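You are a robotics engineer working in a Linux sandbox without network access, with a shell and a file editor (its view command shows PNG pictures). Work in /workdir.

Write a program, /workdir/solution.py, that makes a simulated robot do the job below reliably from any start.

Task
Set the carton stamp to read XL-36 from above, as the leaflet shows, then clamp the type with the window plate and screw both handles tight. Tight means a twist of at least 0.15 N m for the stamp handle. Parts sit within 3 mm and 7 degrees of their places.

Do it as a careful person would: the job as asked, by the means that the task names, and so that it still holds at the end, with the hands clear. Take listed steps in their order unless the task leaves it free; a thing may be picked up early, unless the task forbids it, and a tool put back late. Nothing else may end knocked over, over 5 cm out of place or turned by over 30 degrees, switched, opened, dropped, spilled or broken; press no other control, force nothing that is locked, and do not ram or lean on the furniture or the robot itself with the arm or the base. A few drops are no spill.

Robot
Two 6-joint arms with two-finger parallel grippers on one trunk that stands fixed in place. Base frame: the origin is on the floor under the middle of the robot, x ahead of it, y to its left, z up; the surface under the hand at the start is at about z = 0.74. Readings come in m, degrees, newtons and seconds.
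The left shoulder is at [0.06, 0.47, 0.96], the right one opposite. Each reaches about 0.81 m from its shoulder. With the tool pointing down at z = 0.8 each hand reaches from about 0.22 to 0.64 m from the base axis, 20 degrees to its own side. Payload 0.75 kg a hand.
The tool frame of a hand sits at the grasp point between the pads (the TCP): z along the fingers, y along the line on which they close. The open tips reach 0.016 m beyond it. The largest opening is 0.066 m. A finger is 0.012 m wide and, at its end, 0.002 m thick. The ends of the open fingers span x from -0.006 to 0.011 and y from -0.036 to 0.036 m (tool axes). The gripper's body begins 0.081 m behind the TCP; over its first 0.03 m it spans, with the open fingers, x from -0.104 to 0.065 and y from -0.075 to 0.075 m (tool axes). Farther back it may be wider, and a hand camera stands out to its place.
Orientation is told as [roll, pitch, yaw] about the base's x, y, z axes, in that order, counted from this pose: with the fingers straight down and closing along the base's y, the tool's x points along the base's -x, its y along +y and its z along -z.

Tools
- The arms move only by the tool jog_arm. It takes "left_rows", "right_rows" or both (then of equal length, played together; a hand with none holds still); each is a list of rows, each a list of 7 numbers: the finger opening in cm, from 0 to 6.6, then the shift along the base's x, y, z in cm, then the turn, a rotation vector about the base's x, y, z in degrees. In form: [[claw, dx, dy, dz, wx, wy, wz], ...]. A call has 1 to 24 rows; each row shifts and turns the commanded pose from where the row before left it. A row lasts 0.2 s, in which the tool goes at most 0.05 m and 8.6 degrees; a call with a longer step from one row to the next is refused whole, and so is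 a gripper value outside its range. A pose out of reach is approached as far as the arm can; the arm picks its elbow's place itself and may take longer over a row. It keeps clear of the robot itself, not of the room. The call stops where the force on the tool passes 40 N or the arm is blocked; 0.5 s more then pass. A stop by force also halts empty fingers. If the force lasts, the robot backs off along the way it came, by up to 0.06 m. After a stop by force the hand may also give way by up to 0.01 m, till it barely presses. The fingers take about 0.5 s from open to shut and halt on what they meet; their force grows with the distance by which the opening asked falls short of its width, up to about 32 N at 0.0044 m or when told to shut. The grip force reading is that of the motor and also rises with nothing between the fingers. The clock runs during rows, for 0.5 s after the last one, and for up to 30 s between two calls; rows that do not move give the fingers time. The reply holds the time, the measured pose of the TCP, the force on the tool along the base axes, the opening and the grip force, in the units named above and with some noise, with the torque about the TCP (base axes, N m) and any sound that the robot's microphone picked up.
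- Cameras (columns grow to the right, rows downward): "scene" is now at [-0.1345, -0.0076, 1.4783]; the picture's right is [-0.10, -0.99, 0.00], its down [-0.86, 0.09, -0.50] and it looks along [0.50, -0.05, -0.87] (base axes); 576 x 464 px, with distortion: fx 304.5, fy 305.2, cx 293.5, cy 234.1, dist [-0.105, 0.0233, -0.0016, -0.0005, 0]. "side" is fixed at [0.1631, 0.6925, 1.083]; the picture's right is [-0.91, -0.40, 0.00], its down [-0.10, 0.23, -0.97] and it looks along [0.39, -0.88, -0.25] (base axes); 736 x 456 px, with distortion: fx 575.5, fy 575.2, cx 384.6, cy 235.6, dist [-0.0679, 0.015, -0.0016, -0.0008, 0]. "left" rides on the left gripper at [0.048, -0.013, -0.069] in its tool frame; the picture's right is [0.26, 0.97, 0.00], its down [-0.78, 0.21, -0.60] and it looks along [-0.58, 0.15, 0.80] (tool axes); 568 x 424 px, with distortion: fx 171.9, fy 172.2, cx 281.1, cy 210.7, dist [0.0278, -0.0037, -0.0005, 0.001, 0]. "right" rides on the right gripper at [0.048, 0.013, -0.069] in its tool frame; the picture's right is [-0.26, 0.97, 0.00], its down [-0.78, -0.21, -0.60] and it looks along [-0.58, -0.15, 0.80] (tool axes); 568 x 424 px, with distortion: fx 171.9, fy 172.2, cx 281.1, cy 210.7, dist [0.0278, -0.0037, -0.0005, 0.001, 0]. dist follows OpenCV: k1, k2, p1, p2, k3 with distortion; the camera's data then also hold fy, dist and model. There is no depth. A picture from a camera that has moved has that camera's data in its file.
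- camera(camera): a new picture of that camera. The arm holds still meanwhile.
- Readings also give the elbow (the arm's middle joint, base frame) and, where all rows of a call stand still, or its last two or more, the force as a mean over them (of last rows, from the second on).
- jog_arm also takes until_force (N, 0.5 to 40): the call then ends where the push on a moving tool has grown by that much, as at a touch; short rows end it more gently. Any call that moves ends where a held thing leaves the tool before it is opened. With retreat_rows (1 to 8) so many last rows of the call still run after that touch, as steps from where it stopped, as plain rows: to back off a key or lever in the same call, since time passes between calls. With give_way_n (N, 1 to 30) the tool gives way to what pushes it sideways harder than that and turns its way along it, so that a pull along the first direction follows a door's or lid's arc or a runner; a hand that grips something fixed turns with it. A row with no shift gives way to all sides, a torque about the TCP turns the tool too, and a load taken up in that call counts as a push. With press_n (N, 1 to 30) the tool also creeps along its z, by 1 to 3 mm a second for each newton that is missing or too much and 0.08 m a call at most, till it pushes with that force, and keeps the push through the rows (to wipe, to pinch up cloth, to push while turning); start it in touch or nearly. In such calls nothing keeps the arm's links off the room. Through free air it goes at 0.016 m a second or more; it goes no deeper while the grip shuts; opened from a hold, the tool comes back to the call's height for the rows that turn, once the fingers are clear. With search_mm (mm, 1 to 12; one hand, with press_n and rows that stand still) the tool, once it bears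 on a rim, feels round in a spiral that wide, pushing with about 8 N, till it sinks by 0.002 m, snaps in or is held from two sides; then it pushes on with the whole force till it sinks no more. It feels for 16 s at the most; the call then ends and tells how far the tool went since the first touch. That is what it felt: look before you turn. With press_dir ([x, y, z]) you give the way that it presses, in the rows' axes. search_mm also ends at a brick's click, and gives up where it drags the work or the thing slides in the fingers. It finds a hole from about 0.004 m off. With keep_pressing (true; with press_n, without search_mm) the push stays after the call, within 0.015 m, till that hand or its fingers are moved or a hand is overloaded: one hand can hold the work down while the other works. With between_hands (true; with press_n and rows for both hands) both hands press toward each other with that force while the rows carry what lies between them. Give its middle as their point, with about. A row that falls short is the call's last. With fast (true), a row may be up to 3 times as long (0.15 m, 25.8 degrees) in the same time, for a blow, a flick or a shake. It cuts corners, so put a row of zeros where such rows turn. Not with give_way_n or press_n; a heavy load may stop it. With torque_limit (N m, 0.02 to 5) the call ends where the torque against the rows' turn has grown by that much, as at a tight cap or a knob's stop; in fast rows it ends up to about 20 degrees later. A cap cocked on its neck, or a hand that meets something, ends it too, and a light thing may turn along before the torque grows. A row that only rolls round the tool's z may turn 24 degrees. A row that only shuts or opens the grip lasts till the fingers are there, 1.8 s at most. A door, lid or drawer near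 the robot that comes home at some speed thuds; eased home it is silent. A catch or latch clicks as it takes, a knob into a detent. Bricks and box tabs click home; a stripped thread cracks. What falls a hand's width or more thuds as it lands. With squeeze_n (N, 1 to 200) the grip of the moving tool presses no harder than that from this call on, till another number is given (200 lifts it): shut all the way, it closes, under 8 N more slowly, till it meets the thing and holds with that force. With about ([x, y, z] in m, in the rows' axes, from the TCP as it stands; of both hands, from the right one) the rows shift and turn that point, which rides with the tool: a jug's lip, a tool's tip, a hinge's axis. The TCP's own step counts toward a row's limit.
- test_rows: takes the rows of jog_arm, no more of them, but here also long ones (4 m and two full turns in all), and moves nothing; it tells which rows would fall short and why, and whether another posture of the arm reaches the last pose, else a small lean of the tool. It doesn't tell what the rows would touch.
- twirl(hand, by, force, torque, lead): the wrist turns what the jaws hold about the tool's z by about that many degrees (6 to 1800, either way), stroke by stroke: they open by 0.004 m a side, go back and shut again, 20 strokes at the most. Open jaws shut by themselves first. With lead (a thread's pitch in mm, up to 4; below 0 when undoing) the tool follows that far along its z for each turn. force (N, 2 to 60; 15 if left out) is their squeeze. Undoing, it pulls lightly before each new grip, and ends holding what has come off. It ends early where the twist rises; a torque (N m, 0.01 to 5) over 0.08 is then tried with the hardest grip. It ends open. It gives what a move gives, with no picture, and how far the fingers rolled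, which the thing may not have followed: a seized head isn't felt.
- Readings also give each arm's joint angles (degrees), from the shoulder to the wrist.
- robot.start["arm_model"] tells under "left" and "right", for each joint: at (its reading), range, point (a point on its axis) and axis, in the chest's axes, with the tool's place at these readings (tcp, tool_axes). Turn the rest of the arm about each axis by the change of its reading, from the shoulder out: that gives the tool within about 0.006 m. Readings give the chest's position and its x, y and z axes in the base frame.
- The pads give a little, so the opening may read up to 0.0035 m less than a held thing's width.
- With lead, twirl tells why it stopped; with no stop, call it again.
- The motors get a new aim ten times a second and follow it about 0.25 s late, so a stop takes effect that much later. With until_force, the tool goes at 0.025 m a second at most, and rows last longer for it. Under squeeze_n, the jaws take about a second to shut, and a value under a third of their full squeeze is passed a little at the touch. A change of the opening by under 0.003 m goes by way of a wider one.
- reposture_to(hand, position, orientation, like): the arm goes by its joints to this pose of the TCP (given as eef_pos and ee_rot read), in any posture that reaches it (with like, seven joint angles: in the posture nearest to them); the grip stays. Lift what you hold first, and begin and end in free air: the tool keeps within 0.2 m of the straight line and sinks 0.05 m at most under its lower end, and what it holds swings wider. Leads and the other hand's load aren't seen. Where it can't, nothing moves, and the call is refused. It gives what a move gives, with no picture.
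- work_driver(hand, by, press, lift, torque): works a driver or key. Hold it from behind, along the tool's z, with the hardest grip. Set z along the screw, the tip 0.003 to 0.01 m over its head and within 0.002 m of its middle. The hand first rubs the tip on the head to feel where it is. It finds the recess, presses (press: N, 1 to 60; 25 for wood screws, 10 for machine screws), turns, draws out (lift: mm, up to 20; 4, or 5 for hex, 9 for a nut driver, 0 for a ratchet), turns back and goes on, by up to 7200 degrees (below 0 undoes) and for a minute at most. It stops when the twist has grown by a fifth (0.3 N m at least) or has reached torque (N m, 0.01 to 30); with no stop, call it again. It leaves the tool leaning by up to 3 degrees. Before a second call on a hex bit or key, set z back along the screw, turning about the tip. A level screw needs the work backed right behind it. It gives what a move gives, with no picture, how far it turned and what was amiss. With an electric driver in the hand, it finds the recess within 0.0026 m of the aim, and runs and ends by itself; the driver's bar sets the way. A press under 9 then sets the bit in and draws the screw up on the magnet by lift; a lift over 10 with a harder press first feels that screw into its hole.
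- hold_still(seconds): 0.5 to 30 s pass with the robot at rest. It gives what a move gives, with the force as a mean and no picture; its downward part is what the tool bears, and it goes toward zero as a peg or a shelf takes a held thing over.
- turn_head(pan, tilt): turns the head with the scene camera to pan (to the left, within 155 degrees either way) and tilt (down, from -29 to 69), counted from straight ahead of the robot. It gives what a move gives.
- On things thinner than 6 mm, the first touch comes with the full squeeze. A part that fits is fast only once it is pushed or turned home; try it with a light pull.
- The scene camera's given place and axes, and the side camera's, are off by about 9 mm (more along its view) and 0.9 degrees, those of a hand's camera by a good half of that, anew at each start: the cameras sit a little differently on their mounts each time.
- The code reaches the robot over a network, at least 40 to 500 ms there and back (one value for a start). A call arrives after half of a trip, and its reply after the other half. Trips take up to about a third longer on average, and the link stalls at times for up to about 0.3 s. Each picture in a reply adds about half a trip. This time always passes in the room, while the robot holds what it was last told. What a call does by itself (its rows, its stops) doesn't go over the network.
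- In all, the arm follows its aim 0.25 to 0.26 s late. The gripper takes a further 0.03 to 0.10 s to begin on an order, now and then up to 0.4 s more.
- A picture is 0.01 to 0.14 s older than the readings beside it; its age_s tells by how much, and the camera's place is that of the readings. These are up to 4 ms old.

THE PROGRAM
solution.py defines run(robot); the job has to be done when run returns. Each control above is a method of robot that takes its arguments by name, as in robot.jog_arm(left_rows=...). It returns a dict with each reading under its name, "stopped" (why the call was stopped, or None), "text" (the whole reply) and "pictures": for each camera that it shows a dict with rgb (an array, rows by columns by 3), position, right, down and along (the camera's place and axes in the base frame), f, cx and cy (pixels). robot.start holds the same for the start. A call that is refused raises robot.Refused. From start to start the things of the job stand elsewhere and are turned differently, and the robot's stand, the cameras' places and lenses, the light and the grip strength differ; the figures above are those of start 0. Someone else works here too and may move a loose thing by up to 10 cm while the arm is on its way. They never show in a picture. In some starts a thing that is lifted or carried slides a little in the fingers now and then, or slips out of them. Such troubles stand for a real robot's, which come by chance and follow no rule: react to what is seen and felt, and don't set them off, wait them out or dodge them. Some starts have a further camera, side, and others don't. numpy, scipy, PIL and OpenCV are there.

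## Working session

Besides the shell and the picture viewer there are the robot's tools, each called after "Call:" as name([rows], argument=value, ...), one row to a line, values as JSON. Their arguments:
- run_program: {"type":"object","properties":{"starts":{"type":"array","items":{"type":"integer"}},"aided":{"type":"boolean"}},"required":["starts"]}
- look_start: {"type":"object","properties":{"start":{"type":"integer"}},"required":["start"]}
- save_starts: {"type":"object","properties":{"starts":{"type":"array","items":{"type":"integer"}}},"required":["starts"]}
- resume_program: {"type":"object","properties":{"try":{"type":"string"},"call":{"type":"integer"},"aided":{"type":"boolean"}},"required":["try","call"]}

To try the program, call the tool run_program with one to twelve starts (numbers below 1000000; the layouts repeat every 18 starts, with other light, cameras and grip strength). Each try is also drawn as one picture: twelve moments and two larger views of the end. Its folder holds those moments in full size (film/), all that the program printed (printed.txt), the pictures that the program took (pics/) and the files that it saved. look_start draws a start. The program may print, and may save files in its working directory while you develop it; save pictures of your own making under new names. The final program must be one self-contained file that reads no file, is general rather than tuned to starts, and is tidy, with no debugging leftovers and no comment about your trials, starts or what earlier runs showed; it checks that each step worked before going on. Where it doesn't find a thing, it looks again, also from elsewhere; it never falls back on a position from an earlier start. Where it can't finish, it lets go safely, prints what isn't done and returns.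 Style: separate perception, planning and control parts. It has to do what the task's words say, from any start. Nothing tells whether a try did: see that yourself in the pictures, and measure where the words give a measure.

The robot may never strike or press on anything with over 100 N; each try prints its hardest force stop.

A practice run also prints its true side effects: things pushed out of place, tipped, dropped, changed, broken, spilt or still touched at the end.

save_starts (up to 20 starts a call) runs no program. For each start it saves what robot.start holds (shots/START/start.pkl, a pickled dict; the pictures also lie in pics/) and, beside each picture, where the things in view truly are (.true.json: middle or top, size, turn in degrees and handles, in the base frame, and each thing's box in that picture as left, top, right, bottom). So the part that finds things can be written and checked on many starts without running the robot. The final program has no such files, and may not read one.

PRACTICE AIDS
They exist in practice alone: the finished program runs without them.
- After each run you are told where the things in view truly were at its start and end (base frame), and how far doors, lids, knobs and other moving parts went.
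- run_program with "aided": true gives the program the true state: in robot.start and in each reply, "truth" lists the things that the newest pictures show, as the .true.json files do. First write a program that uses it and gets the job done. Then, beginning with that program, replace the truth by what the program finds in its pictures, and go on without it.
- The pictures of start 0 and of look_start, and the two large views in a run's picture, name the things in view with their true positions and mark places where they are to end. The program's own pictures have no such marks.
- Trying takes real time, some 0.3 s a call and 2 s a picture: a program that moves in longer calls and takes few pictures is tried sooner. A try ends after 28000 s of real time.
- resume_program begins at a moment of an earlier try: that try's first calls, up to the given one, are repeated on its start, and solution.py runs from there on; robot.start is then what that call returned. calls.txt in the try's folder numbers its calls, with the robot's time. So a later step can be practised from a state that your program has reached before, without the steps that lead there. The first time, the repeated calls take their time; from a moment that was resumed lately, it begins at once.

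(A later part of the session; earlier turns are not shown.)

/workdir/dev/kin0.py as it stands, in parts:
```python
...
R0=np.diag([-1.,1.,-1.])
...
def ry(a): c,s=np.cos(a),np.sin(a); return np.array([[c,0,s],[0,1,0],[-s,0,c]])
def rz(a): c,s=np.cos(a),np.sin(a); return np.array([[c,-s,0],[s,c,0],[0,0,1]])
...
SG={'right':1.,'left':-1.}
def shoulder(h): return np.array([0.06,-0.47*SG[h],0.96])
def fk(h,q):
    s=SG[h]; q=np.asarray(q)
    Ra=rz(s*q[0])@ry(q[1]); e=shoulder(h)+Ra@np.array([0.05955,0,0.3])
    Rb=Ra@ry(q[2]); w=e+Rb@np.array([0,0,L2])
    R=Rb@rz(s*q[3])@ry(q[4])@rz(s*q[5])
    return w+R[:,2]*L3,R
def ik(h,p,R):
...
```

View /workdir/tmp/a.png

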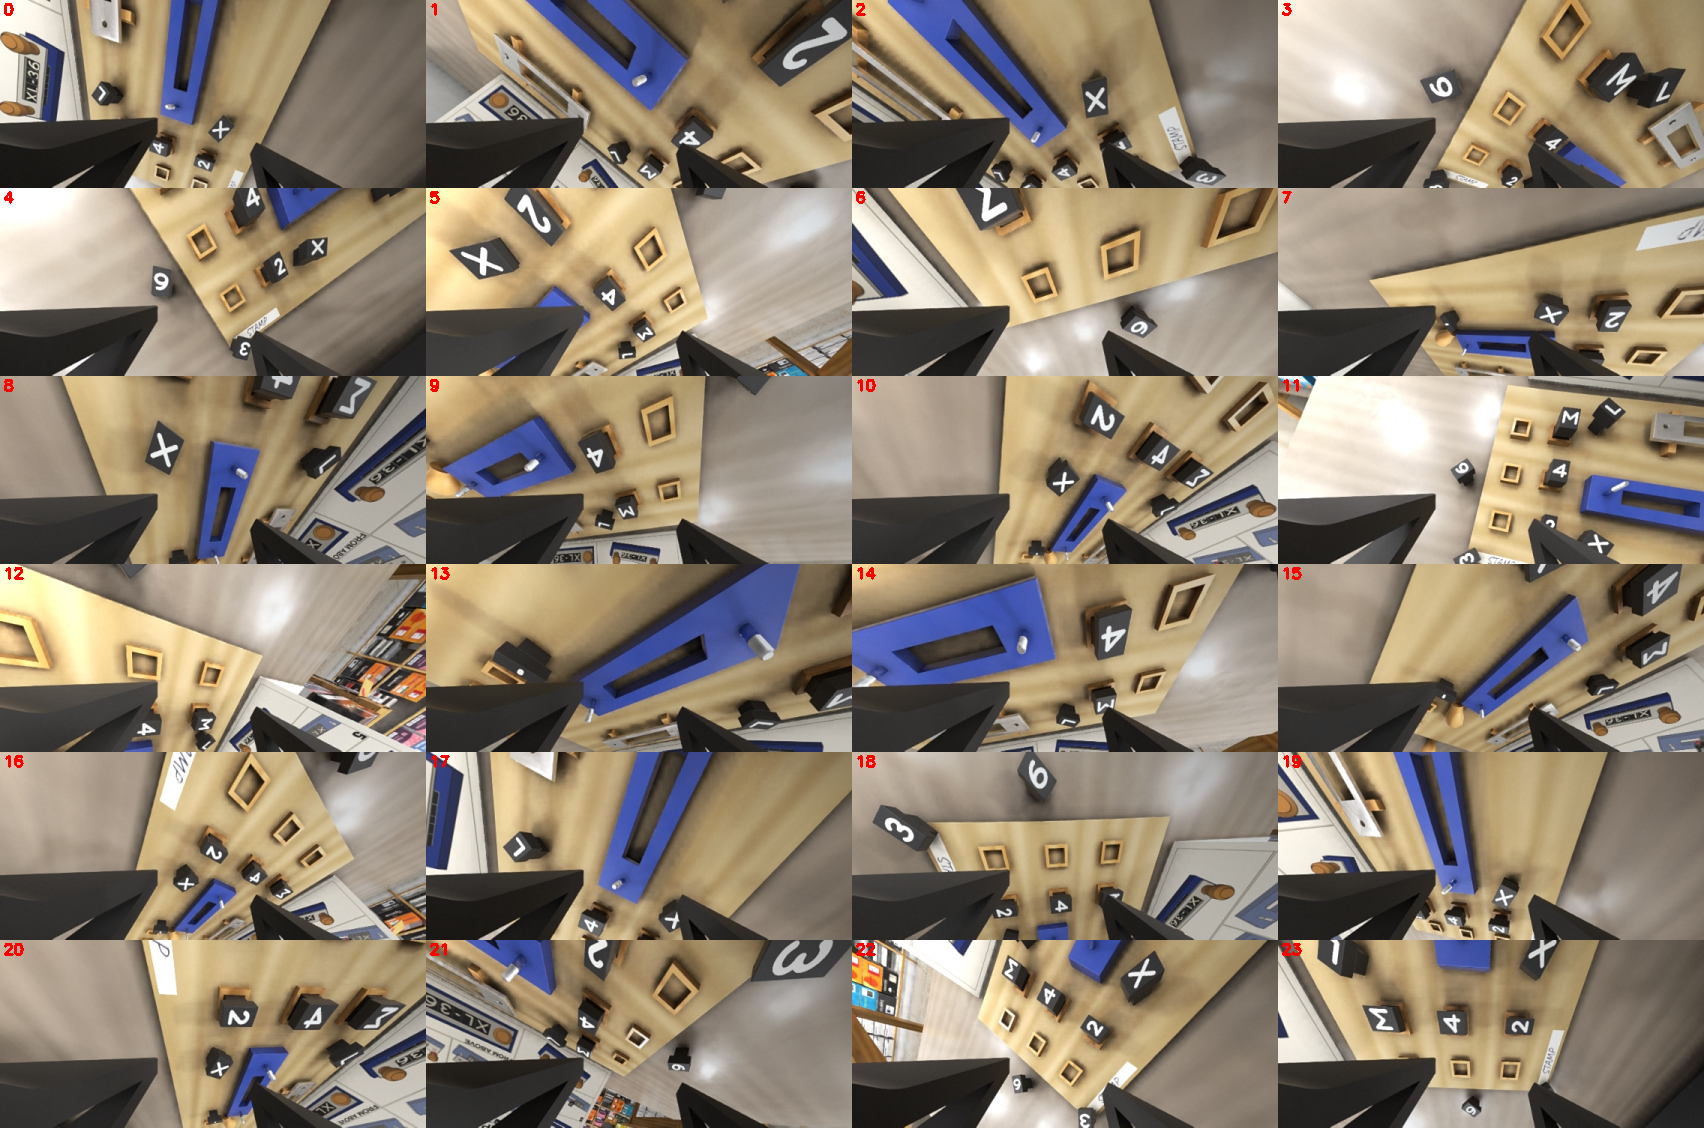

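View /workdir/tmp/b.png

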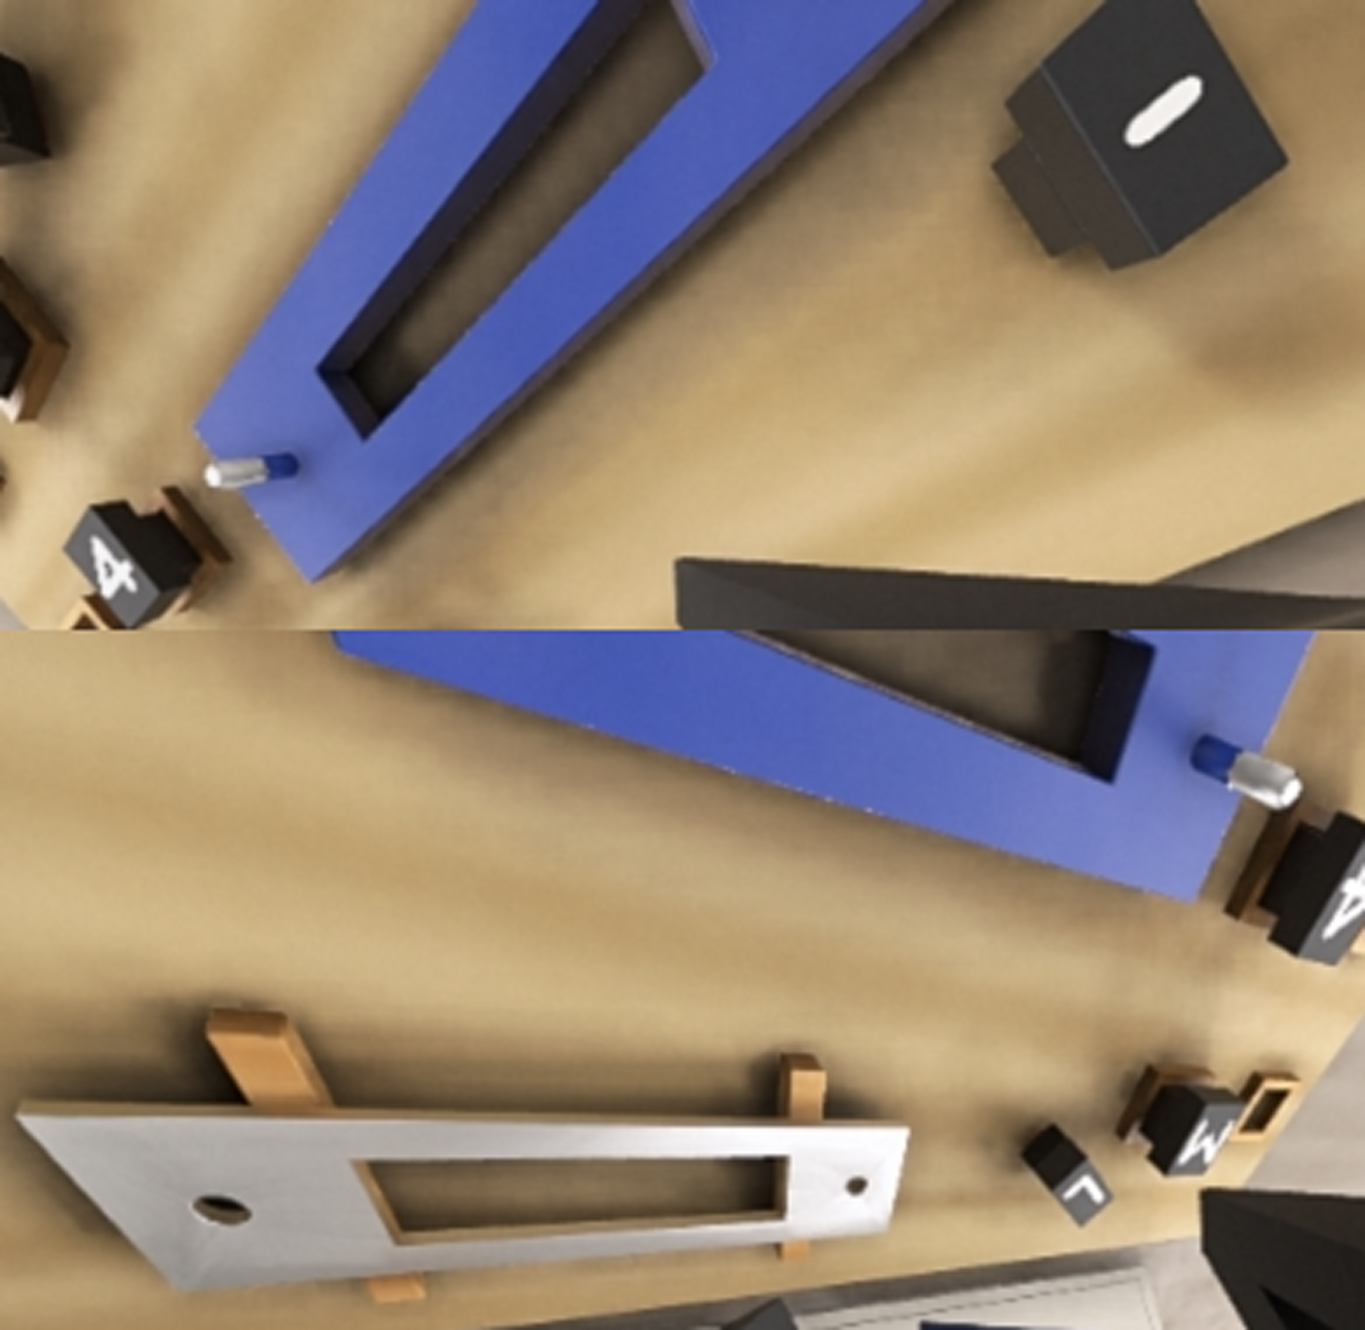

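```bash
cd /workdir; cat > dev/vis0.py <<'EOF'
import numpy as np, cv2, pickle
from scipy.spatial.transform import Rotation as Rot
def rv(w): return cv2.Rodrigues(np.asarray(w,float))[0]
class View:
    def __init__(s,pic):
        s.rgb=pic['rgb']; s.img=s.rgb.astype(np.float32); s.h,s.w=s.rgb.shape[:2]
        s.f=np.array([pic['f'],pic.get('fy',pic['f'])]); s.c=np.array([pic['cx'],pic['cy']]); s.k=np.array(pic['dist'],float)
        M=np.array([pic['right'],pic['down'],pic['along']],float).T; U,_,V=np.linalg.svd(M); s.R=U@V; s.t=np.array(pic['position'],float)
        s.R0,s.t0=s.R.copy(),s.t.copy(); s.free=np.ones((s.h,s.w),bool)
    def pix(s,C):
        z=np.maximum(C[...,2],1e-4); x=C[...,0]/z; y=C[...,1]/z; r=np.minimum(x*x+y*y,5.0); k=s.k
        g=1+r*(k[0]+r*(k[1]+r*k[4]))
        u=x*g+2*k[2]*x*y+k[3]*(r+2*x*x); v=y*g+k[2]*(r+2*y*y)+2*k[3]*x*y
        return np.stack([u,v],-1)*s.f+s.c
    def cam(s,P): return (P-s.t)@s.R
    def proj(s,P): return s.pix(s.cam(P))
    def rays(s,uv):
        K=np.array([[s.f[0],0,s.c[0]],[0,s.f[1],s.c[1]],[0,0,1]])
        n=cv2.undistortPointsIter(np.asarray(uv,float).reshape(-1,1,2),K,s.k,None,None,(3,30,1e-8)).reshape(-1,2)
        d=np.c_[n,np.ones(len(n))]@s.R.T; return d/np.linalg.norm(d,axis=1)[:,None]
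    def onz(s,uv,z):
        d=s.rays(uv); return s.t+d*((z-s.t[2])/d[:,2])[:,None]
    def ok(s,uv,C,m=3):
        o=(C[...,2]>0.01)&(uv[...,0]>m)&(uv[...,0]<s.w-1-m)&(uv[...,1]>m)&(uv[...,1]<s.h-1-m)&(C[...,0]**2+C[...,1]**2<5*C[...,2]**2)
        i=np.clip(np.nan_to_num(uv),0,[s.w-1,s.h-1]).round().astype(int)
        return o&s.free[i[...,1],i[...,0]]
def samp(img,uv):
    sh=uv.shape[:-1]; m=uv.reshape(-1,2).astype(np.float32); n=len(m); pad=(-n)%512
    m=np.vstack([m,np.zeros((pad,2),np.float32)]).reshape(-1,512,2)
    o=cv2.remap(img,m,None,cv2.INTER_LINEAR,borderMode=cv2.BORDER_REPLICATE)
    return o.reshape(-1,*img.shape[2:])[:n].reshape(*sh,*img.shape[2:])
def box_edges(lo,hi,which='tbv'):
    x,y,z=zip(lo,hi); E=[]
    for k,zz in zip('bt',z):
        if k in which:
            c=[(x[0],y[0],zz),(x[1],y[0],zz),(x[1],y[1],zz),(x[0],y[1],zz)]; E+=[(c[i],c[(i+1)%4]) for i in range(4)]
    if 'v' in which: E+=[((a,b,z[0]),(a,b,z[1])) for a in x for b in y]
    return E
def hidden(P,t,boxes,eps=2e-4):
    B=np.array(boxes,float); lo=B[:,0]+eps; hi=B[:,1]-eps; d=t-P; d[np.abs(d)<1e-9]=1e-9
    a=(lo[None]-P[:,None])/d[:,None]; b=(hi[None]-P[:,None])/d[:,None]
    t0=np.minimum(a,b).max(2); t1=np.maximum(a,b).min(2)
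    return ((t1>np.maximum(t0,0))&(t0<1)).any(1)
def sample_edges(v,E,px=5):
    """returns edge index and fraction, spaced about px apart in the picture"""
    E=np.array(E,float); I=[];F=[]
    for i,(a,b) in enumerate(E):
        f=np.linspace(0,1,200); P=a+(b-a)*f[:,None]; C=v.cam(P); uv=v.pix(C); ok=v.ok(uv,C)
        ds=np.linalg.norm(np.diff(uv,axis=0),axis=1)*(ok[1:]&ok[:-1]); S=np.r_[0,np.cumsum(ds)]
        if S[-1]<5: continue
        n=max(1,int((S[-1]-4)/px)+1); ss=np.linspace(2.5,S[-1]-2.5,n) if n>1 else [S[-1]/2]
        ff=np.interp(ss,S,f); I+=[i]*n; F+=list(ff)
    return np.array(I,int),np.array(F)
def search(v,P,T,rng,img=None):
    uv=v.proj(P); t=v.proj(P+T*1e-4)-uv; t/=np.linalg.norm(t,axis=1)[:,None]+1e-12; n=np.c_[-t[:,1],t[:,0]]
    s=np.arange(-rng-1,rng+1.01,0.5)
    g=uv[:,None,None]+n[:,None,None]*s[None,:,None,None]+t[:,None,None]*np.array([-1.,0,1])[None,None,:,None]
    pr=samp(v.img if img is None else img,g).mean(2)
    G=np.linalg.norm(pr[:,2:]-pr[:,:-2],axis=-1); ss=s[1:-1]
    pk=(G[:,1:-1]>=G[:,2:])&(G[:,1:-1]>G[:,:-2])
    sc=np.where(pk,np.minimum(G[:,1:-1],60)*np.exp(-0.5*(ss[1:-1]/(0.8*rng))**2),0); j=sc.argmax(1)+1; r=np.arange(len(P))
    a,b,c=G[r,j-1],G[r,j],G[r,j+1]; off=ss[j]+0.25*(a-c)/np.minimum(a-2*b+c,-1e-6)
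    w=np.clip((b-4)/20,0,1)*(sc.max(1)>0)
    return uv+n*np.clip(off,-rng-1,rng+1)[:,None],n,w
def fit_cam(v,E,boxes,ranges=(8,5,3,2,1.5),prior=(0.02,0.2)):
    E=np.array(E,float); Rp,tp=v.R.copy(),v.t.copy()
    for rng in ranges:
        I,F=sample_edges(v,E)
        if len(I)<10: return None
        P=E[I,0]+(E[I,1]-E[I,0])*F[:,None]; T=E[I,1]-E[I,0]; T/=np.linalg.norm(T,axis=1)[:,None]
        C=v.cam(P); k=~hidden(P,v.t,boxes)&v.ok(v.pix(C),C); P,T,I,F=P[k],T[k],I[k],F[k]
        q,n,w=search(v,P,T,rng)
        for it in range(6):
            C=v.cam(P); r=((v.pix(C)-q)*n).sum(1)
            g=np.stack([((v.pix(C+e*1e-5)-v.pix(C))*n).sum(1)/1e-5 for e in np.eye(3)],1)@v.R.T
            J=np.c_[-g,-np.cross(P-v.t,g)]
            W=w/(1+(r/(0.25*rng))**2)**2
            L=np.diag([1/prior[0]**2]*3+[1/prior[1]**2]*3); e=np.r_[v.t-tp,Rot.from_matrix(v.R@Rp.T).as_rotvec()]
            H=J.T@(J*W[:,None])+L; d=-np.linalg.solve(H,J.T@(W*r)+L@e)
            v.t=v.t+d[:3]; v.R=rv(d[3:])@v.R
    good=(np.abs(r)<0.8)&(w>0.2)
    return dict(I=I,F=F,q=q,n=n,w=w,r=r,P=P,good=good,cov=np.linalg.inv(H))
def draw(v,E,boxes,z=2,col=(0,255,0),im=None):
    E=np.array(E,float)
    if im is None: im=cv2.resize(v.rgb[...,::-1],None,fx=z,fy=z,interpolation=cv2.INTER_CUBIC)
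    I,F=sample_edges(v,E,3)
    if len(I):
        P=E[I,0]+(E[I,1]-E[I,0])*F[:,None]; P=P[~hidden(P,v.t,boxes)]
        for u in (v.proj(P)+.5)*z-.5: cv2.circle(im,tuple(int(round(a*8)) for a in u),4,col,-1,cv2.LINE_AA,3)
    return im
def load(run):
    st,log=pickle.load(open(f'/workdir/runs/{run}/log.pkl','rb')); out=[]; last=st
    for name,a,r,_ in log:
        if 'left_eef_pos' in r: last=r
        if name=='camera': v=View(r['pictures'][a['camera']]); v.name=a['camera']; v.rd=last; out.append(v)
    return out
def finger_free(vs):
    for h in ('left','right'):
        S=[v for v in vs if v.name==h]
        m=np.percentile(np.array([v.img.mean(2) for v in S]),80,axis=0)<85
        m=cv2.dilate(m.astype(np.uint8),np.ones((9,9),np.uint8))>0
        for v in S: v.free=~m
def coarse(v,O):
    r,g,b=np.moveaxis(v.img,2,0); s=r+g+b+20
    blue=cv2.GaussianBlur(((b-r)/s>0.12).astype(np.float32),(0,0),2); wood=cv2.GaussianBlur(((r-b)/s>0.115).astype(np.float32),(0,0),2)
    X,Y=np.meshgrid(np.arange(-.2,.2,.012),np.arange(-.31,.31,.012)); A=np.c_[X.ravel(),Y.ravel(),0*X.ravel()]
    isw=(A[:,0]>-.14)&(A[:,0]<.18)&(abs(A[:,1])<.245)&~((abs(A[:,0])<.027)&(abs(A[:,1])<.09))
    X,Y=np.meshgrid(np.arange(-.045,.046,.006),np.arange(-.11,.111,.006)); B=np.c_[X.ravel(),Y.ravel(),0*X.ravel()+.017]
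    isb=(abs(B[:,0])<.027)&(abs(B[:,1])<.09)&~((abs(B[:,0])<.0105)&(abs(B[:,1])<.047))
    best=(-1e9,None); c=np.zeros(3)
    for step,n in ((2.5,3),(0.8,2)):
        g=np.arange(-n,n+1)*np.radians(step)
        for w in np.array(np.meshgrid(g,g,g)).reshape(3,-1).T+c:
            R=rv(w)@v.R0; sc=0
            for Pp,lab,m,k in ((A,isw,wood,1),(B,isb,blue,1)):
                C=(Pp+O-v.t0)@R; uv=v.pix(C); ok=v.ok(uv,C)
                if ok.any(): sc-=k*np.abs(samp(m,uv[ok])-lab[ok]).sum()-0.2*ok.sum()
            if sc>best[0]: best=(sc,w)
        c=best[1]
    v.R=rv(c)@v.R0; v.t=v.t0.copy()
EOF
cat > tmp/geo1.py <<'EOF'
import sys; sys.path.insert(0,'/workdir/dev')
from vis0 import *
vs=[v for v in load('005_start0') if v.name in('left','right')]; finger_free(vs)
O=np.array([.52,-.02,.751])
def model(h=.017,sx=.0105,sy=.047):
    B=[((-.14,-.245,-.011),(.18,.245,0)),((-.027,-.09,0),(-sx,.09,h)),((sx,-.09,0),(.027,.09,h)),((-.027,sy,0),(.027,.09,h)),((-.027,-.09,0),(.027,-sy,h)),((.099,-.155,.01),(.141,.015,.015))]
    E=box_edges(*B[0],'t')+box_edges((-.027,-.09,0),(.027,.09,h))+box_edges((-sx,-sy,0),(sx,sy,h),'t')+box_edges(*B[5],'t')
    return np.array(E)+O,np.array(B)+O
E,B=model()
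for i,v in enumerate(vs):
    coarse(v,O); f=fit_cam(v,E,B,(10,7,5,3,2,1.5))
    print(i,v.name,np.round((v.t-v.t0)*1e3,1),np.round(Rot.from_matrix(v.R@v.R0.T).as_rotvec(degrees=True),1),f['good'].sum(),len(f['r']))
pickle.dump([(v.R,v.t) for v in vs],open('/workdir/tmp/poses.pkl','wb'))
ims=[draw(vs[i],E,B,1.5)[:420] for i in (0,3,10,29,37,40)]
cv2.imwrite('/workdir/tmp/a.png',np.vstack([np.hstack(ims[i*2:i*2+2]) for i in range(3)]))
EOF
time python3 tmp/geo1.py
```

```text
0 right [-6.4 -1.7 -0.6] [ 3.3  1.  -5.7] 280 287
1 right [-4.4  3.9 -0.3] [ 2.8  0.6 -6.2] 208 215
2 right [-16.7   5.5  10. ] [ 3.  -3.4 -5.6] 135 286
3 right [-0.5  4.2  1.8] [ 3.1 -0.1 -6.1] 251 279
4 right [ -3.7  -1.6 -10.2] [ 6.   2.7 -7.8] 87 184
5 right [-3.3 -3.2  1.4] [ 2.   2.2 -6.2] 229 241
6 right [-7.3  1.8  0.5] [ 2.3  0.  -6.7] 193 266
7 right [-5.1  1.7 -0.4] [ 2.3 -0.1 -6.1] 251 276
8 right [1.2 0.7 4.7] [ 3.9 -0.9 -5.9] 175 175
9 right [-6.1  4.1 -1.9] [ 3.7  0.3 -5.9] 210 231
10 right [-1.9  3.1  4.1] [ 3.4  2.  -5.5] 291 306
11 right [-5.7 -1.5 -1.3] [ 4.8  0.8 -4.9] 251 262
12 right [-5.   6.7  1.5] [ 5.   2.2 -4.7] 194 240
13 right [-5.6  3.6  0.6] [ 3.2  1.  -5.7] 360 377
14 right [-5.9 -2.  -0.3] [ 3.5 -0.3 -5.7] 257 278
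15 right [ 2.6 -2.3  3.4] [ 3.   0.3 -6.3] 200 201
16 right [-4.6  5.  -2. ] [ 4.3 -0.1 -5. ] 308 341
17 right [ 1.1 -1.4  3.2] [ 3.4 -0.4 -6.2] 239 247
18 right [-2.4  3.2  2.9] [ 4.2  2.7 -5.3] 256 352
19 right [-3.2  1.4 -0.4] [ 5.6  0.2 -4.9] 160 188
20 right [-1.7  3.2  0.7] [ 3.6  2.3 -5.8] 208 290
21 right [-5.7 -1.3  1.1] [ 1.7  0.9 -6.2] 295 302
22 right [-3.3  4.6  0.3] [ 4.1  0.4 -5.8] 184 212
23 right [-5.6  5.8  2.4] [ 5.3  1.9 -4.3] 187 218
24 right [ 3.3 -6.8  2.8] [ 2.5  1.  -6.7] 185 213
25 right [-5.7  3.4 -1. ] [ 4.3  1.3 -5.4] 232 257
26 left [ -2.3   1.4 -16.9] [ 3.8 -1.  -1.7] 279 288
27 left [ 4.7  2.1 -4.8] [ 4.1  2.  -2.3] 230 334
28 left [  2.3   5.1 -11.5] [ 4.1 -0.  -1. ] 286 367
29 left [ 11.3 -10.6   2.9] [ 4.6  4.2 -2.7] 105 179
30 left [-19.5  -3.6 -14.4] [-0.3 -2.7 -2.6] 112 188
31 left [10.7  0.6 -4.9] [ 4.3  0.2 -1.1] 143 159
32 left [-0.7 -1.  -1.1] [ 4.3  2.1 -0.3] 108 110
33 left [  7.6   2.2 -14.4] [ 4.  -0.6 -2.5] 253 276
34 left [ 8.9 -4.3 -5.8] [ 4.5 -0.8 -1.1] 284 304
35 left [ 9.1  0.1 -8.4] [ 4.   0.6 -2.1] 209 229
36 left [10.  -2.9 -7.4] [ 4.2 -0.7 -2. ] 230 243
37 left [ 6.2 -6.8 -6.5] [ 3.9 -2.8 -1.2] 296 316
38 left [11.4 -5.2 -3.8] [ 4.4 -0.1 -1.2] 216 236
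39 left [  9.8   1.1 -10.1] [ 4.2 -0.7 -1.3] 293 356
40 left [ 7.2 -6.7  0.2] [ 8.4 -1.5 -1.2] 163 343
41 left [ 9.7 -0.2 -8.8] [ 4.3 -1.  -0.8] 302 312
42 left [ 7.4 -0.8 -1.8] [ 4.5  0.2 -1.5] 172 232
43 left [ -2.5   1.5 -15.8] [ 3.8 -0.8 -1.5] 327 335
44 left [ 9.  -6.2 -4.6] [ 4.5  0.2 -1.3] 227 255
45 left [  0.9   6.9 -14.6] [ 3.8 -1.4 -0.9] 327 344
46 left [-2.3 -5.4 -3.7] [ 4.9 -1.8 -2. ] 114 216
47 left [12.   8.1 -6.1] [ 3.6 -1.8 -1.3] 182 229
48 left [  3.6  -1.2 -14.1] [ 3.9 -2.  -1.5] 151 169
49 left [ -6.5 -19.1  -9.9] [9.6 0.3 4.5] 73 144
50 left [ 8.3 -4.9 -5.8] [ 4.5 -1.  -1. ] 302 317
51 left [ 9.5 -1.8  0. ] [ 4.8  0.  -0.7] 196 262
real	0m9.042s
user	0m8.841s
sys	0m0.340s
```

View /workdir/tmp/a.png

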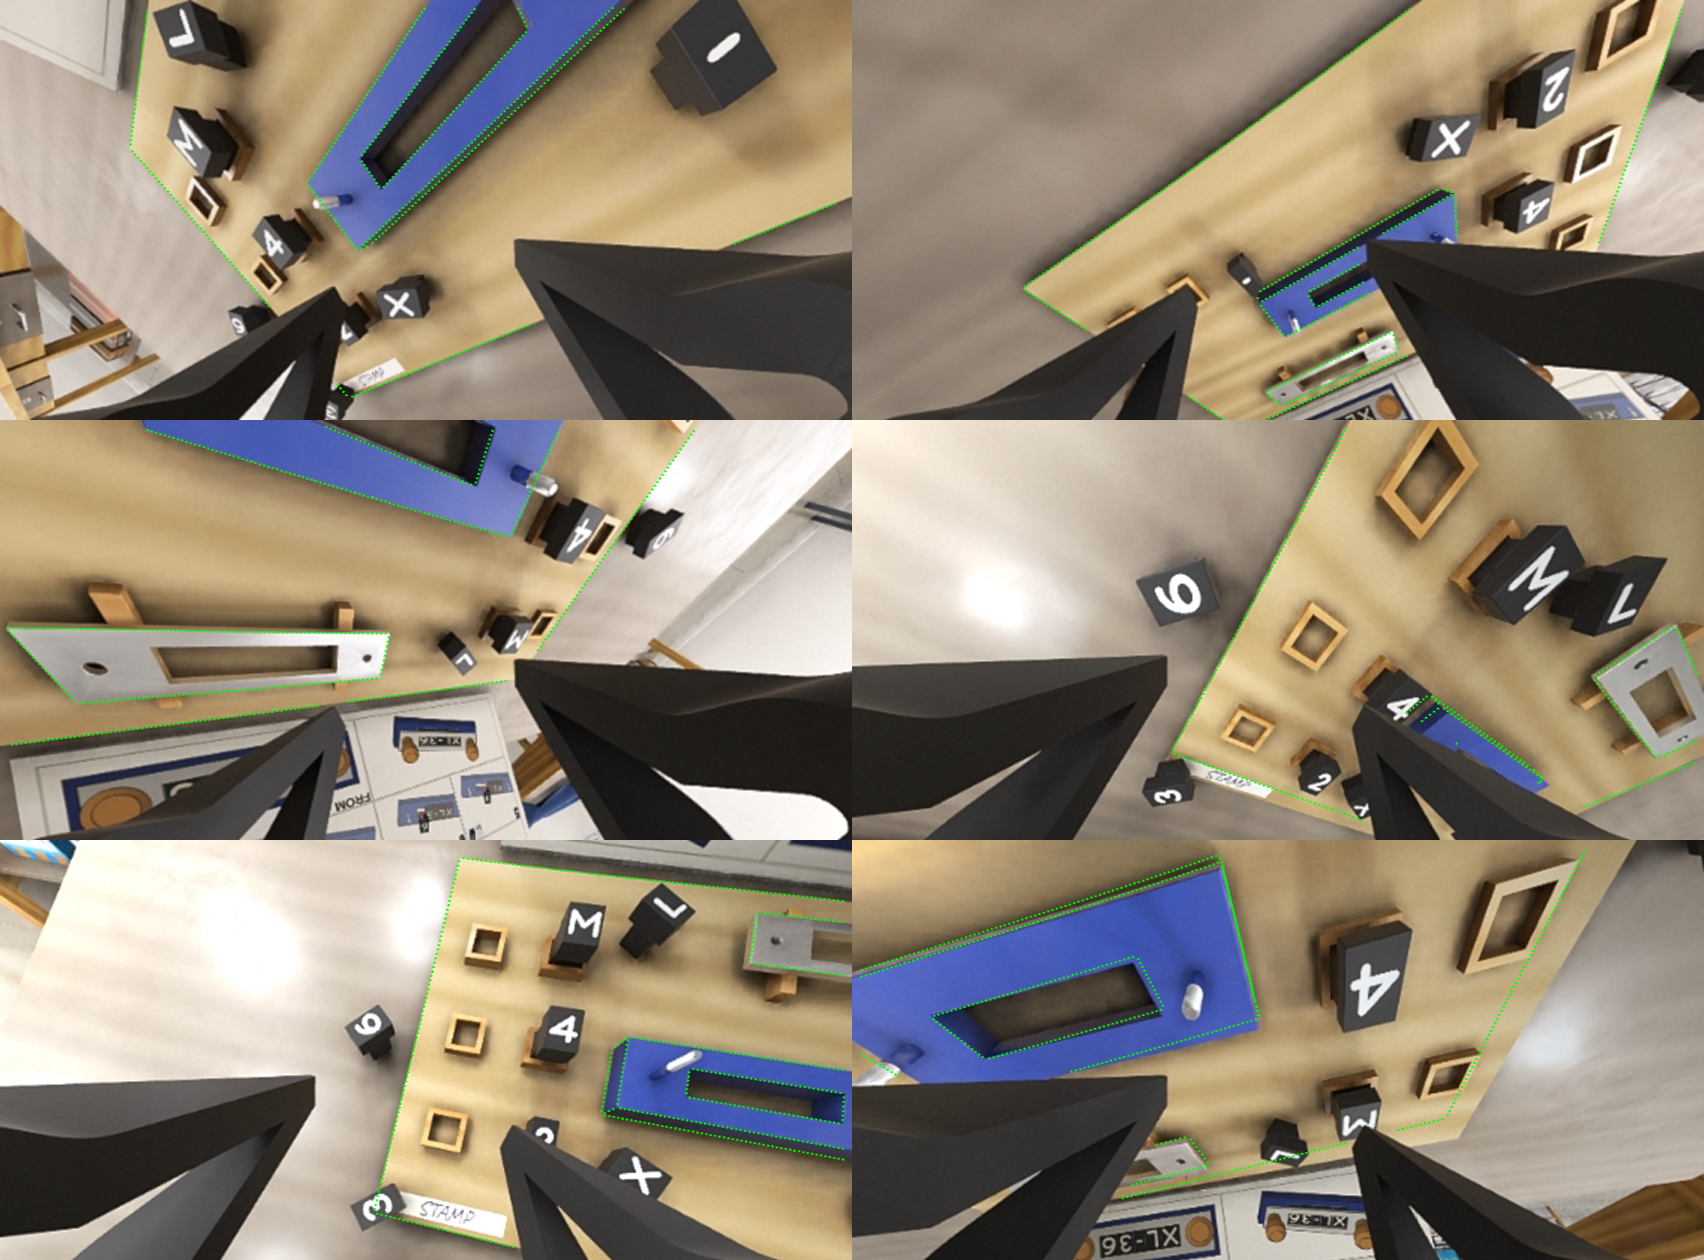

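```bash
cd /workdir; cat > dev/kfit.py <<'EOF'
from kin0 import *
from scipy.optimize import least_squares
import cv2
def rv(w): return cv2.Rodrigues(np.asarray(w,float))[0]
def cam_nom(h):
    s=SG[h]; al=np.array([-0.5773,-0.1533*s,0.8020]); ri=np.array([-0.2565*s,0.9665,0]); al/=np.linalg.norm(al); ri-=al*(al@ri); ri/=np.linalg.norm(ri)
    return np.array([0.048,0.0122*s,-0.0693]),np.array([ri,np.cross(al,ri),al]).T
def chain(h,q):
    s=SG[h]; S=shoulder(h); R1=rz(s*q[0]); Ra=R1@ry(q[1]); e=S+Ra@np.array([0.05955,0,0.3]); Rb=Ra@ry(q[2]); w=e+Rb[:,2]*L2
    Rc=Rb@rz(s*q[3]); Rd=Rc@ry(q[4]); R=Rd@rz(s*q[5]); p=w+R[:,2]*L3
    ax=np.array([[0,0,s],R1[:,1],R1[:,1],s*Rb[:,2],Rc[:,1],s*R[:,2]]); pts=np.array([S,S,e,e,w,w])
    return p,R,ax,pts
def gravity(h,q):
    p,R,ax,pts=chain(h,q); S,e,w=pts[0],pts[2],pts[4]
    M=[(0.79,S+(e-S)*0.72,1),(0.32,e+(w-e)*.35,2),(0.41,e+(w-e)*.84,3),(0.115,w+R[:,2]*.047,4),(0.42,p+R@[-0.034,0,-0.105],5),(0.17,p+R@[0,0,-0.05],5)]
    return np.array([sum(ax[j]@np.cross(c-pts[j],[0,0,-9.81*m]) for m,c,k in M if k>=j) for j in range(6)])
def qread(v):
    tc,Rc=cam_nom(v.name); R=v.R0@Rc.T; p=v.t0-R@tc
    return ik(v.name,p,R)
def predict(h,q,g,x):
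    qq=q+x[:6]+x[12:18]*g+x[18:24]*np.tanh(g/0.02)
    p,R=fk(h,qq); tc,Rc=cam_nom(h)
    return R@rv(x[9:12])@Rc,p+R@(tc+x[6:9])+x[24:27]
def fit(vs,h,sig):
    S=[v for v in vs if v.name==h and v.good]
    def res(x):
        o=[]
        for v in S:
            R,t=predict(h,v.q,v.g,x*sig); o.append(np.r_[(t-v.t)/1e-3,Rot.from_matrix(R@v.R.T).as_rotvec(degrees=True)/0.25])
        return np.r_[np.concatenate(o),x]
    r=least_squares(res,np.zeros(len(sig)),loss='soft_l1',f_scale=2); e=res(r.x)[:-len(sig)].reshape(-1,6)*[1,1,1,.25,.25,.25]
    return r.x*sig,e
D=np.radians(1)
SIG=dict(off=np.r_[[4*D]*6,[.004]*3,[.6*D]*3,[1e-9]*15],grav=np.r_[[4*D]*6,[.004]*3,[.6*D]*3,[1e-9,.3*D,.5*D,2*D,2*D,4*D],[1e-9]*9],
 play=np.r_[[4*D]*6,[.004]*3,[.6*D]*3,[1e-9,.3*D,.5*D,2*D,2*D,4*D],[1e-9]*3,[1*D]*3,[1e-9]*3],all=np.r_[[4*D]*6,[.004]*3,[.6*D]*3,[1e-9,.3*D,.5*D,2*D,2*D,4*D],[1e-9]*3,[1*D]*3,[.01]*3])
EOF
cat > tmp/geo2.py <<'EOF'
import sys; sys.path.insert(0,'/workdir/dev')
from vis0 import *
from kfit import *
np.set_printoptions(precision=2,suppress=True,linewidth=160)
vs=[v for v in load('005_start0') if v.name in('left','right')]; finger_free(vs)
src=open('/workdir/tmp/geo1.py').read(); exec(src[src.index('O=np'):src.index('for i,v')])
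for i,(v,(R,t)) in enumerate(zip(vs,pickle.load(open('/workdir/tmp/poses.pkl','rb')))):
    v.R,v.t=R,t; v.q=qread(v); v.g=gravity(v.name,v.q); v.good=i not in(2,4,27,29,30,40,46,49,51)
for rnd in range(2):
  for h in ('right','left'):
    for name in (SIG if rnd else ['play']):
        x,e=fit(vs,h,SIG[name])
        if rnd: print(h,name,'rms',np.sqrt((e**2).mean(0)),'med',np.median(abs(e),0)); print('   off',x[:6]/D,'cam',x[6:9]*1e3,x[9:12]/D,'k',x[12:18]/D,'play',x[18:24]/D,x[24:]*1e3)
    for v in vs:
        if v.name==h:
            v.R,v.t=predict(h,v.q,v.g,x); f=fit_cam(v,E,B,(5,3,2,1.5),prior=(.003,.015)); v.good=f['good'].mean()>.7; v.f_=f
print([round(float(v.f_['good'].mean()),2) for v in vs])
pickle.dump([(v.R,v.t) for v in vs],open('/workdir/tmp/poses2.pkl','wb'))
EOF
time python3 tmp/geo2.py
```

```text
right off rms [1.24 1.14 0.72 0.19 0.22 0.23] med [0.73 0.79 0.5  0.12 0.17 0.17]
   off [-0.   -0.99  1.5   0.88 -2.26  5.85] cam [-0.69 -1.4   0.42] [-0.5  -0.14  0.13] k [ 0. -0.  0. -0.  0. -0.] play [-0.  0.  0.  0. -0. -0.] [ 0. -0.  0.]
right grav rms [1.   0.98 0.69 0.22 0.2  0.21] med [0.6  0.65 0.44 0.18 0.14 0.13]
   off [-0.01 -0.88 -0.64  0.92 -2.09  5.8 ] cam [-0.81 -1.46  0.74] [-0.48 -0.13  0.13] k [ 0.   -0.03  0.68  0.24 -0.85 -2.13] play [-0. -0.  0.  0. -0. -0.] [ 0. -0.  0.]
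right play rms [0.99 0.98 0.68 0.22 0.2  0.2 ] med [0.58 0.63 0.43 0.17 0.15 0.12]
   off [-0.01 -0.87 -0.67  0.93 -1.64  5.8 ] cam [-0.81 -1.47  0.72] [-0.48 -0.13  0.13] k [-0.   -0.03  0.69  0.09 -0.81 -0.18] play [ 0.   -0.   -0.    0.03 -0.47 -0.1 ] [ 0. -0.  0.]
right all rms [0.72 0.52 0.59 0.1  0.14 0.11] med [0.36 0.32 0.41 0.08 0.11 0.03]
   off [-0.17 -0.68 -0.2   0.95 -1.18  5.66] cam [-0.82 -1.73 -1.35] [-0.54 -0.05  0.13] k [ 0.    0.01  0.16 -0.45 -0.66  0.56] play [ 0.   -0.    0.    0.04 -0.24 -0.01] [-3.81 -1.09 -4.56]
left off rms [1.05 1.68 1.38 0.19 0.12 0.15] med [0.69 1.49 1.09 0.13 0.09 0.05]
   off [ 0.51  1.47 -1.83 -3.17  2.75 -0.46] cam [-5.04  4.33  6.5 ] [ 0.09  0.34 -0.04] k [ 0. -0. -0. -0. -0. -0.] play [ 0.  0.  0.  0. -0.  0.] [ 0. -0.  0.]
left grav rms [0.77 1.38 1.11 0.18 0.14 0.15] med [0.51 1.12 0.86 0.12 0.12 0.06]
   off [ 0.51  1.66  0.43 -3.16  2.82 -0.46] cam [-4.45  4.22  6.43] [ 0.09  0.41 -0.04] k [ 0.   -0.01 -0.73 -0.42  0.25  0.43] play [-0.  0. -0.  0. -0. -0.] [ 0. -0.  0.]
left play rms [0.77 1.36 1.11 0.18 0.14 0.15] med [0.55 1.1  0.87 0.13 0.11 0.06]
   off [ 0.51  1.66  0.44 -3.16  2.81 -0.46] cam [-4.47  4.23  6.44] [ 0.09  0.4  -0.04] k [ 0.   -0.01 -0.73 -0.68  0.4  -0.1 ] play [ 0.   -0.   -0.    0.05 -0.04  0.03] [ 0. -0.  0.]
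left all rms [0.51 0.68 0.94 0.17 0.13 0.13] med [0.37 0.36 0.63 0.09 0.07 0.08]
   off [ 0.67  0.28  0.11 -3.22  2.71 -0.26] cam [-4.34  4.39  5.21] [ 0.11  0.38 -0.05] k [ 0.    0.01 -0.17 -0.42 -0.35  0.21] play [ 0.   -0.   -0.    0.02 -0.04 -0.04] [ 5.16 -2.79 -4.2 ]
[0.98, 0.98, 0.91, 0.9, 0.87, 0.95, 0.88, 0.91, 1.0, 0.91, 0.93, 0.95, 0.82, 0.95, 0.92, 1.0, 0.9, 0.97, 0.7, 0.88, 0.93, 0.98, 0.87, 0.85, 0.87, 0.9, 0.97, 0.96, 0.95, 0.8, 0.76, 0.9, 0.99, 0.91, 0.93, 0.92, 0.94, 0.94, 0.92, 0.82, 0.94, 0.97, 0.94, 0.98, 0.89, 0.95, 0.9, 0.8, 0.89, 0.98, 0.96, 0.94]
real	0m9.865s
user	0m9.837s
sys	0m0.196s
```

```bash
cd /workdir; cat > tmp/geo3.py <<'EOF'
import sys; sys.path.insert(0,'/workdir/dev')
from vis0 import *
vs=[v for v in load('005_start0') if v.name in('left','right')]; finger_free(vs)
O=np.array([.52,-.02,.751])
for v,(R,t) in zip(vs,pickle.load(open('/workdir/tmp/poses2.pkl','rb'))): v.R,v.t=R,t
s=3000; X,Y=np.meshgrid(np.arange(.24,-.16,-1/s),np.arange(.27,-.27,-1/s),indexing='ij')
P=np.stack([X,Y,0*X+.006],-1)+O
acc=np.zeros(X.shape+(3,)); W=np.zeros(X.shape)+1e-30
for v in vs:
    C=v.cam(P); uv=v.pix(C); ok=v.ok(uv,C); d=v.t-P; n=np.linalg.norm(d,axis=-1)
    w=ok*(d[...,2]/n)**24/n**4
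    acc+=cv2.remap(v.img,uv.astype(np.float32),None,cv2.INTER_CUBIC)*w[...,None]; W+=w
im=np.clip(acc/W[...,None],0,255).astype(np.uint8)[...,::-1].copy()
for k in range(-26,27,2):
    c=int((.27-k/100)*s); cv2.line(im,(c,0),(c,12),(0,0,255),1); cv2.putText(im,str(k),(c-8,26),0,.45,(0,0,255),1)
    for j in range(-16,25,2): cv2.circle(im,(c,int((.24-j/100)*s)),1,(0,0,255),-1)
for k in range(-16,25,2):
    c=int((.24-k/100)*s); cv2.putText(im,str(k),(2,c+4),0,.45,(0,0,255),1)
cv2.imwrite('/workdir/tmp/a.png',im)
EOF
time python3 tmp/geo3.py
```

```text
real	0m10.193s
user	0m10.445s
sys	0m0.712s
```

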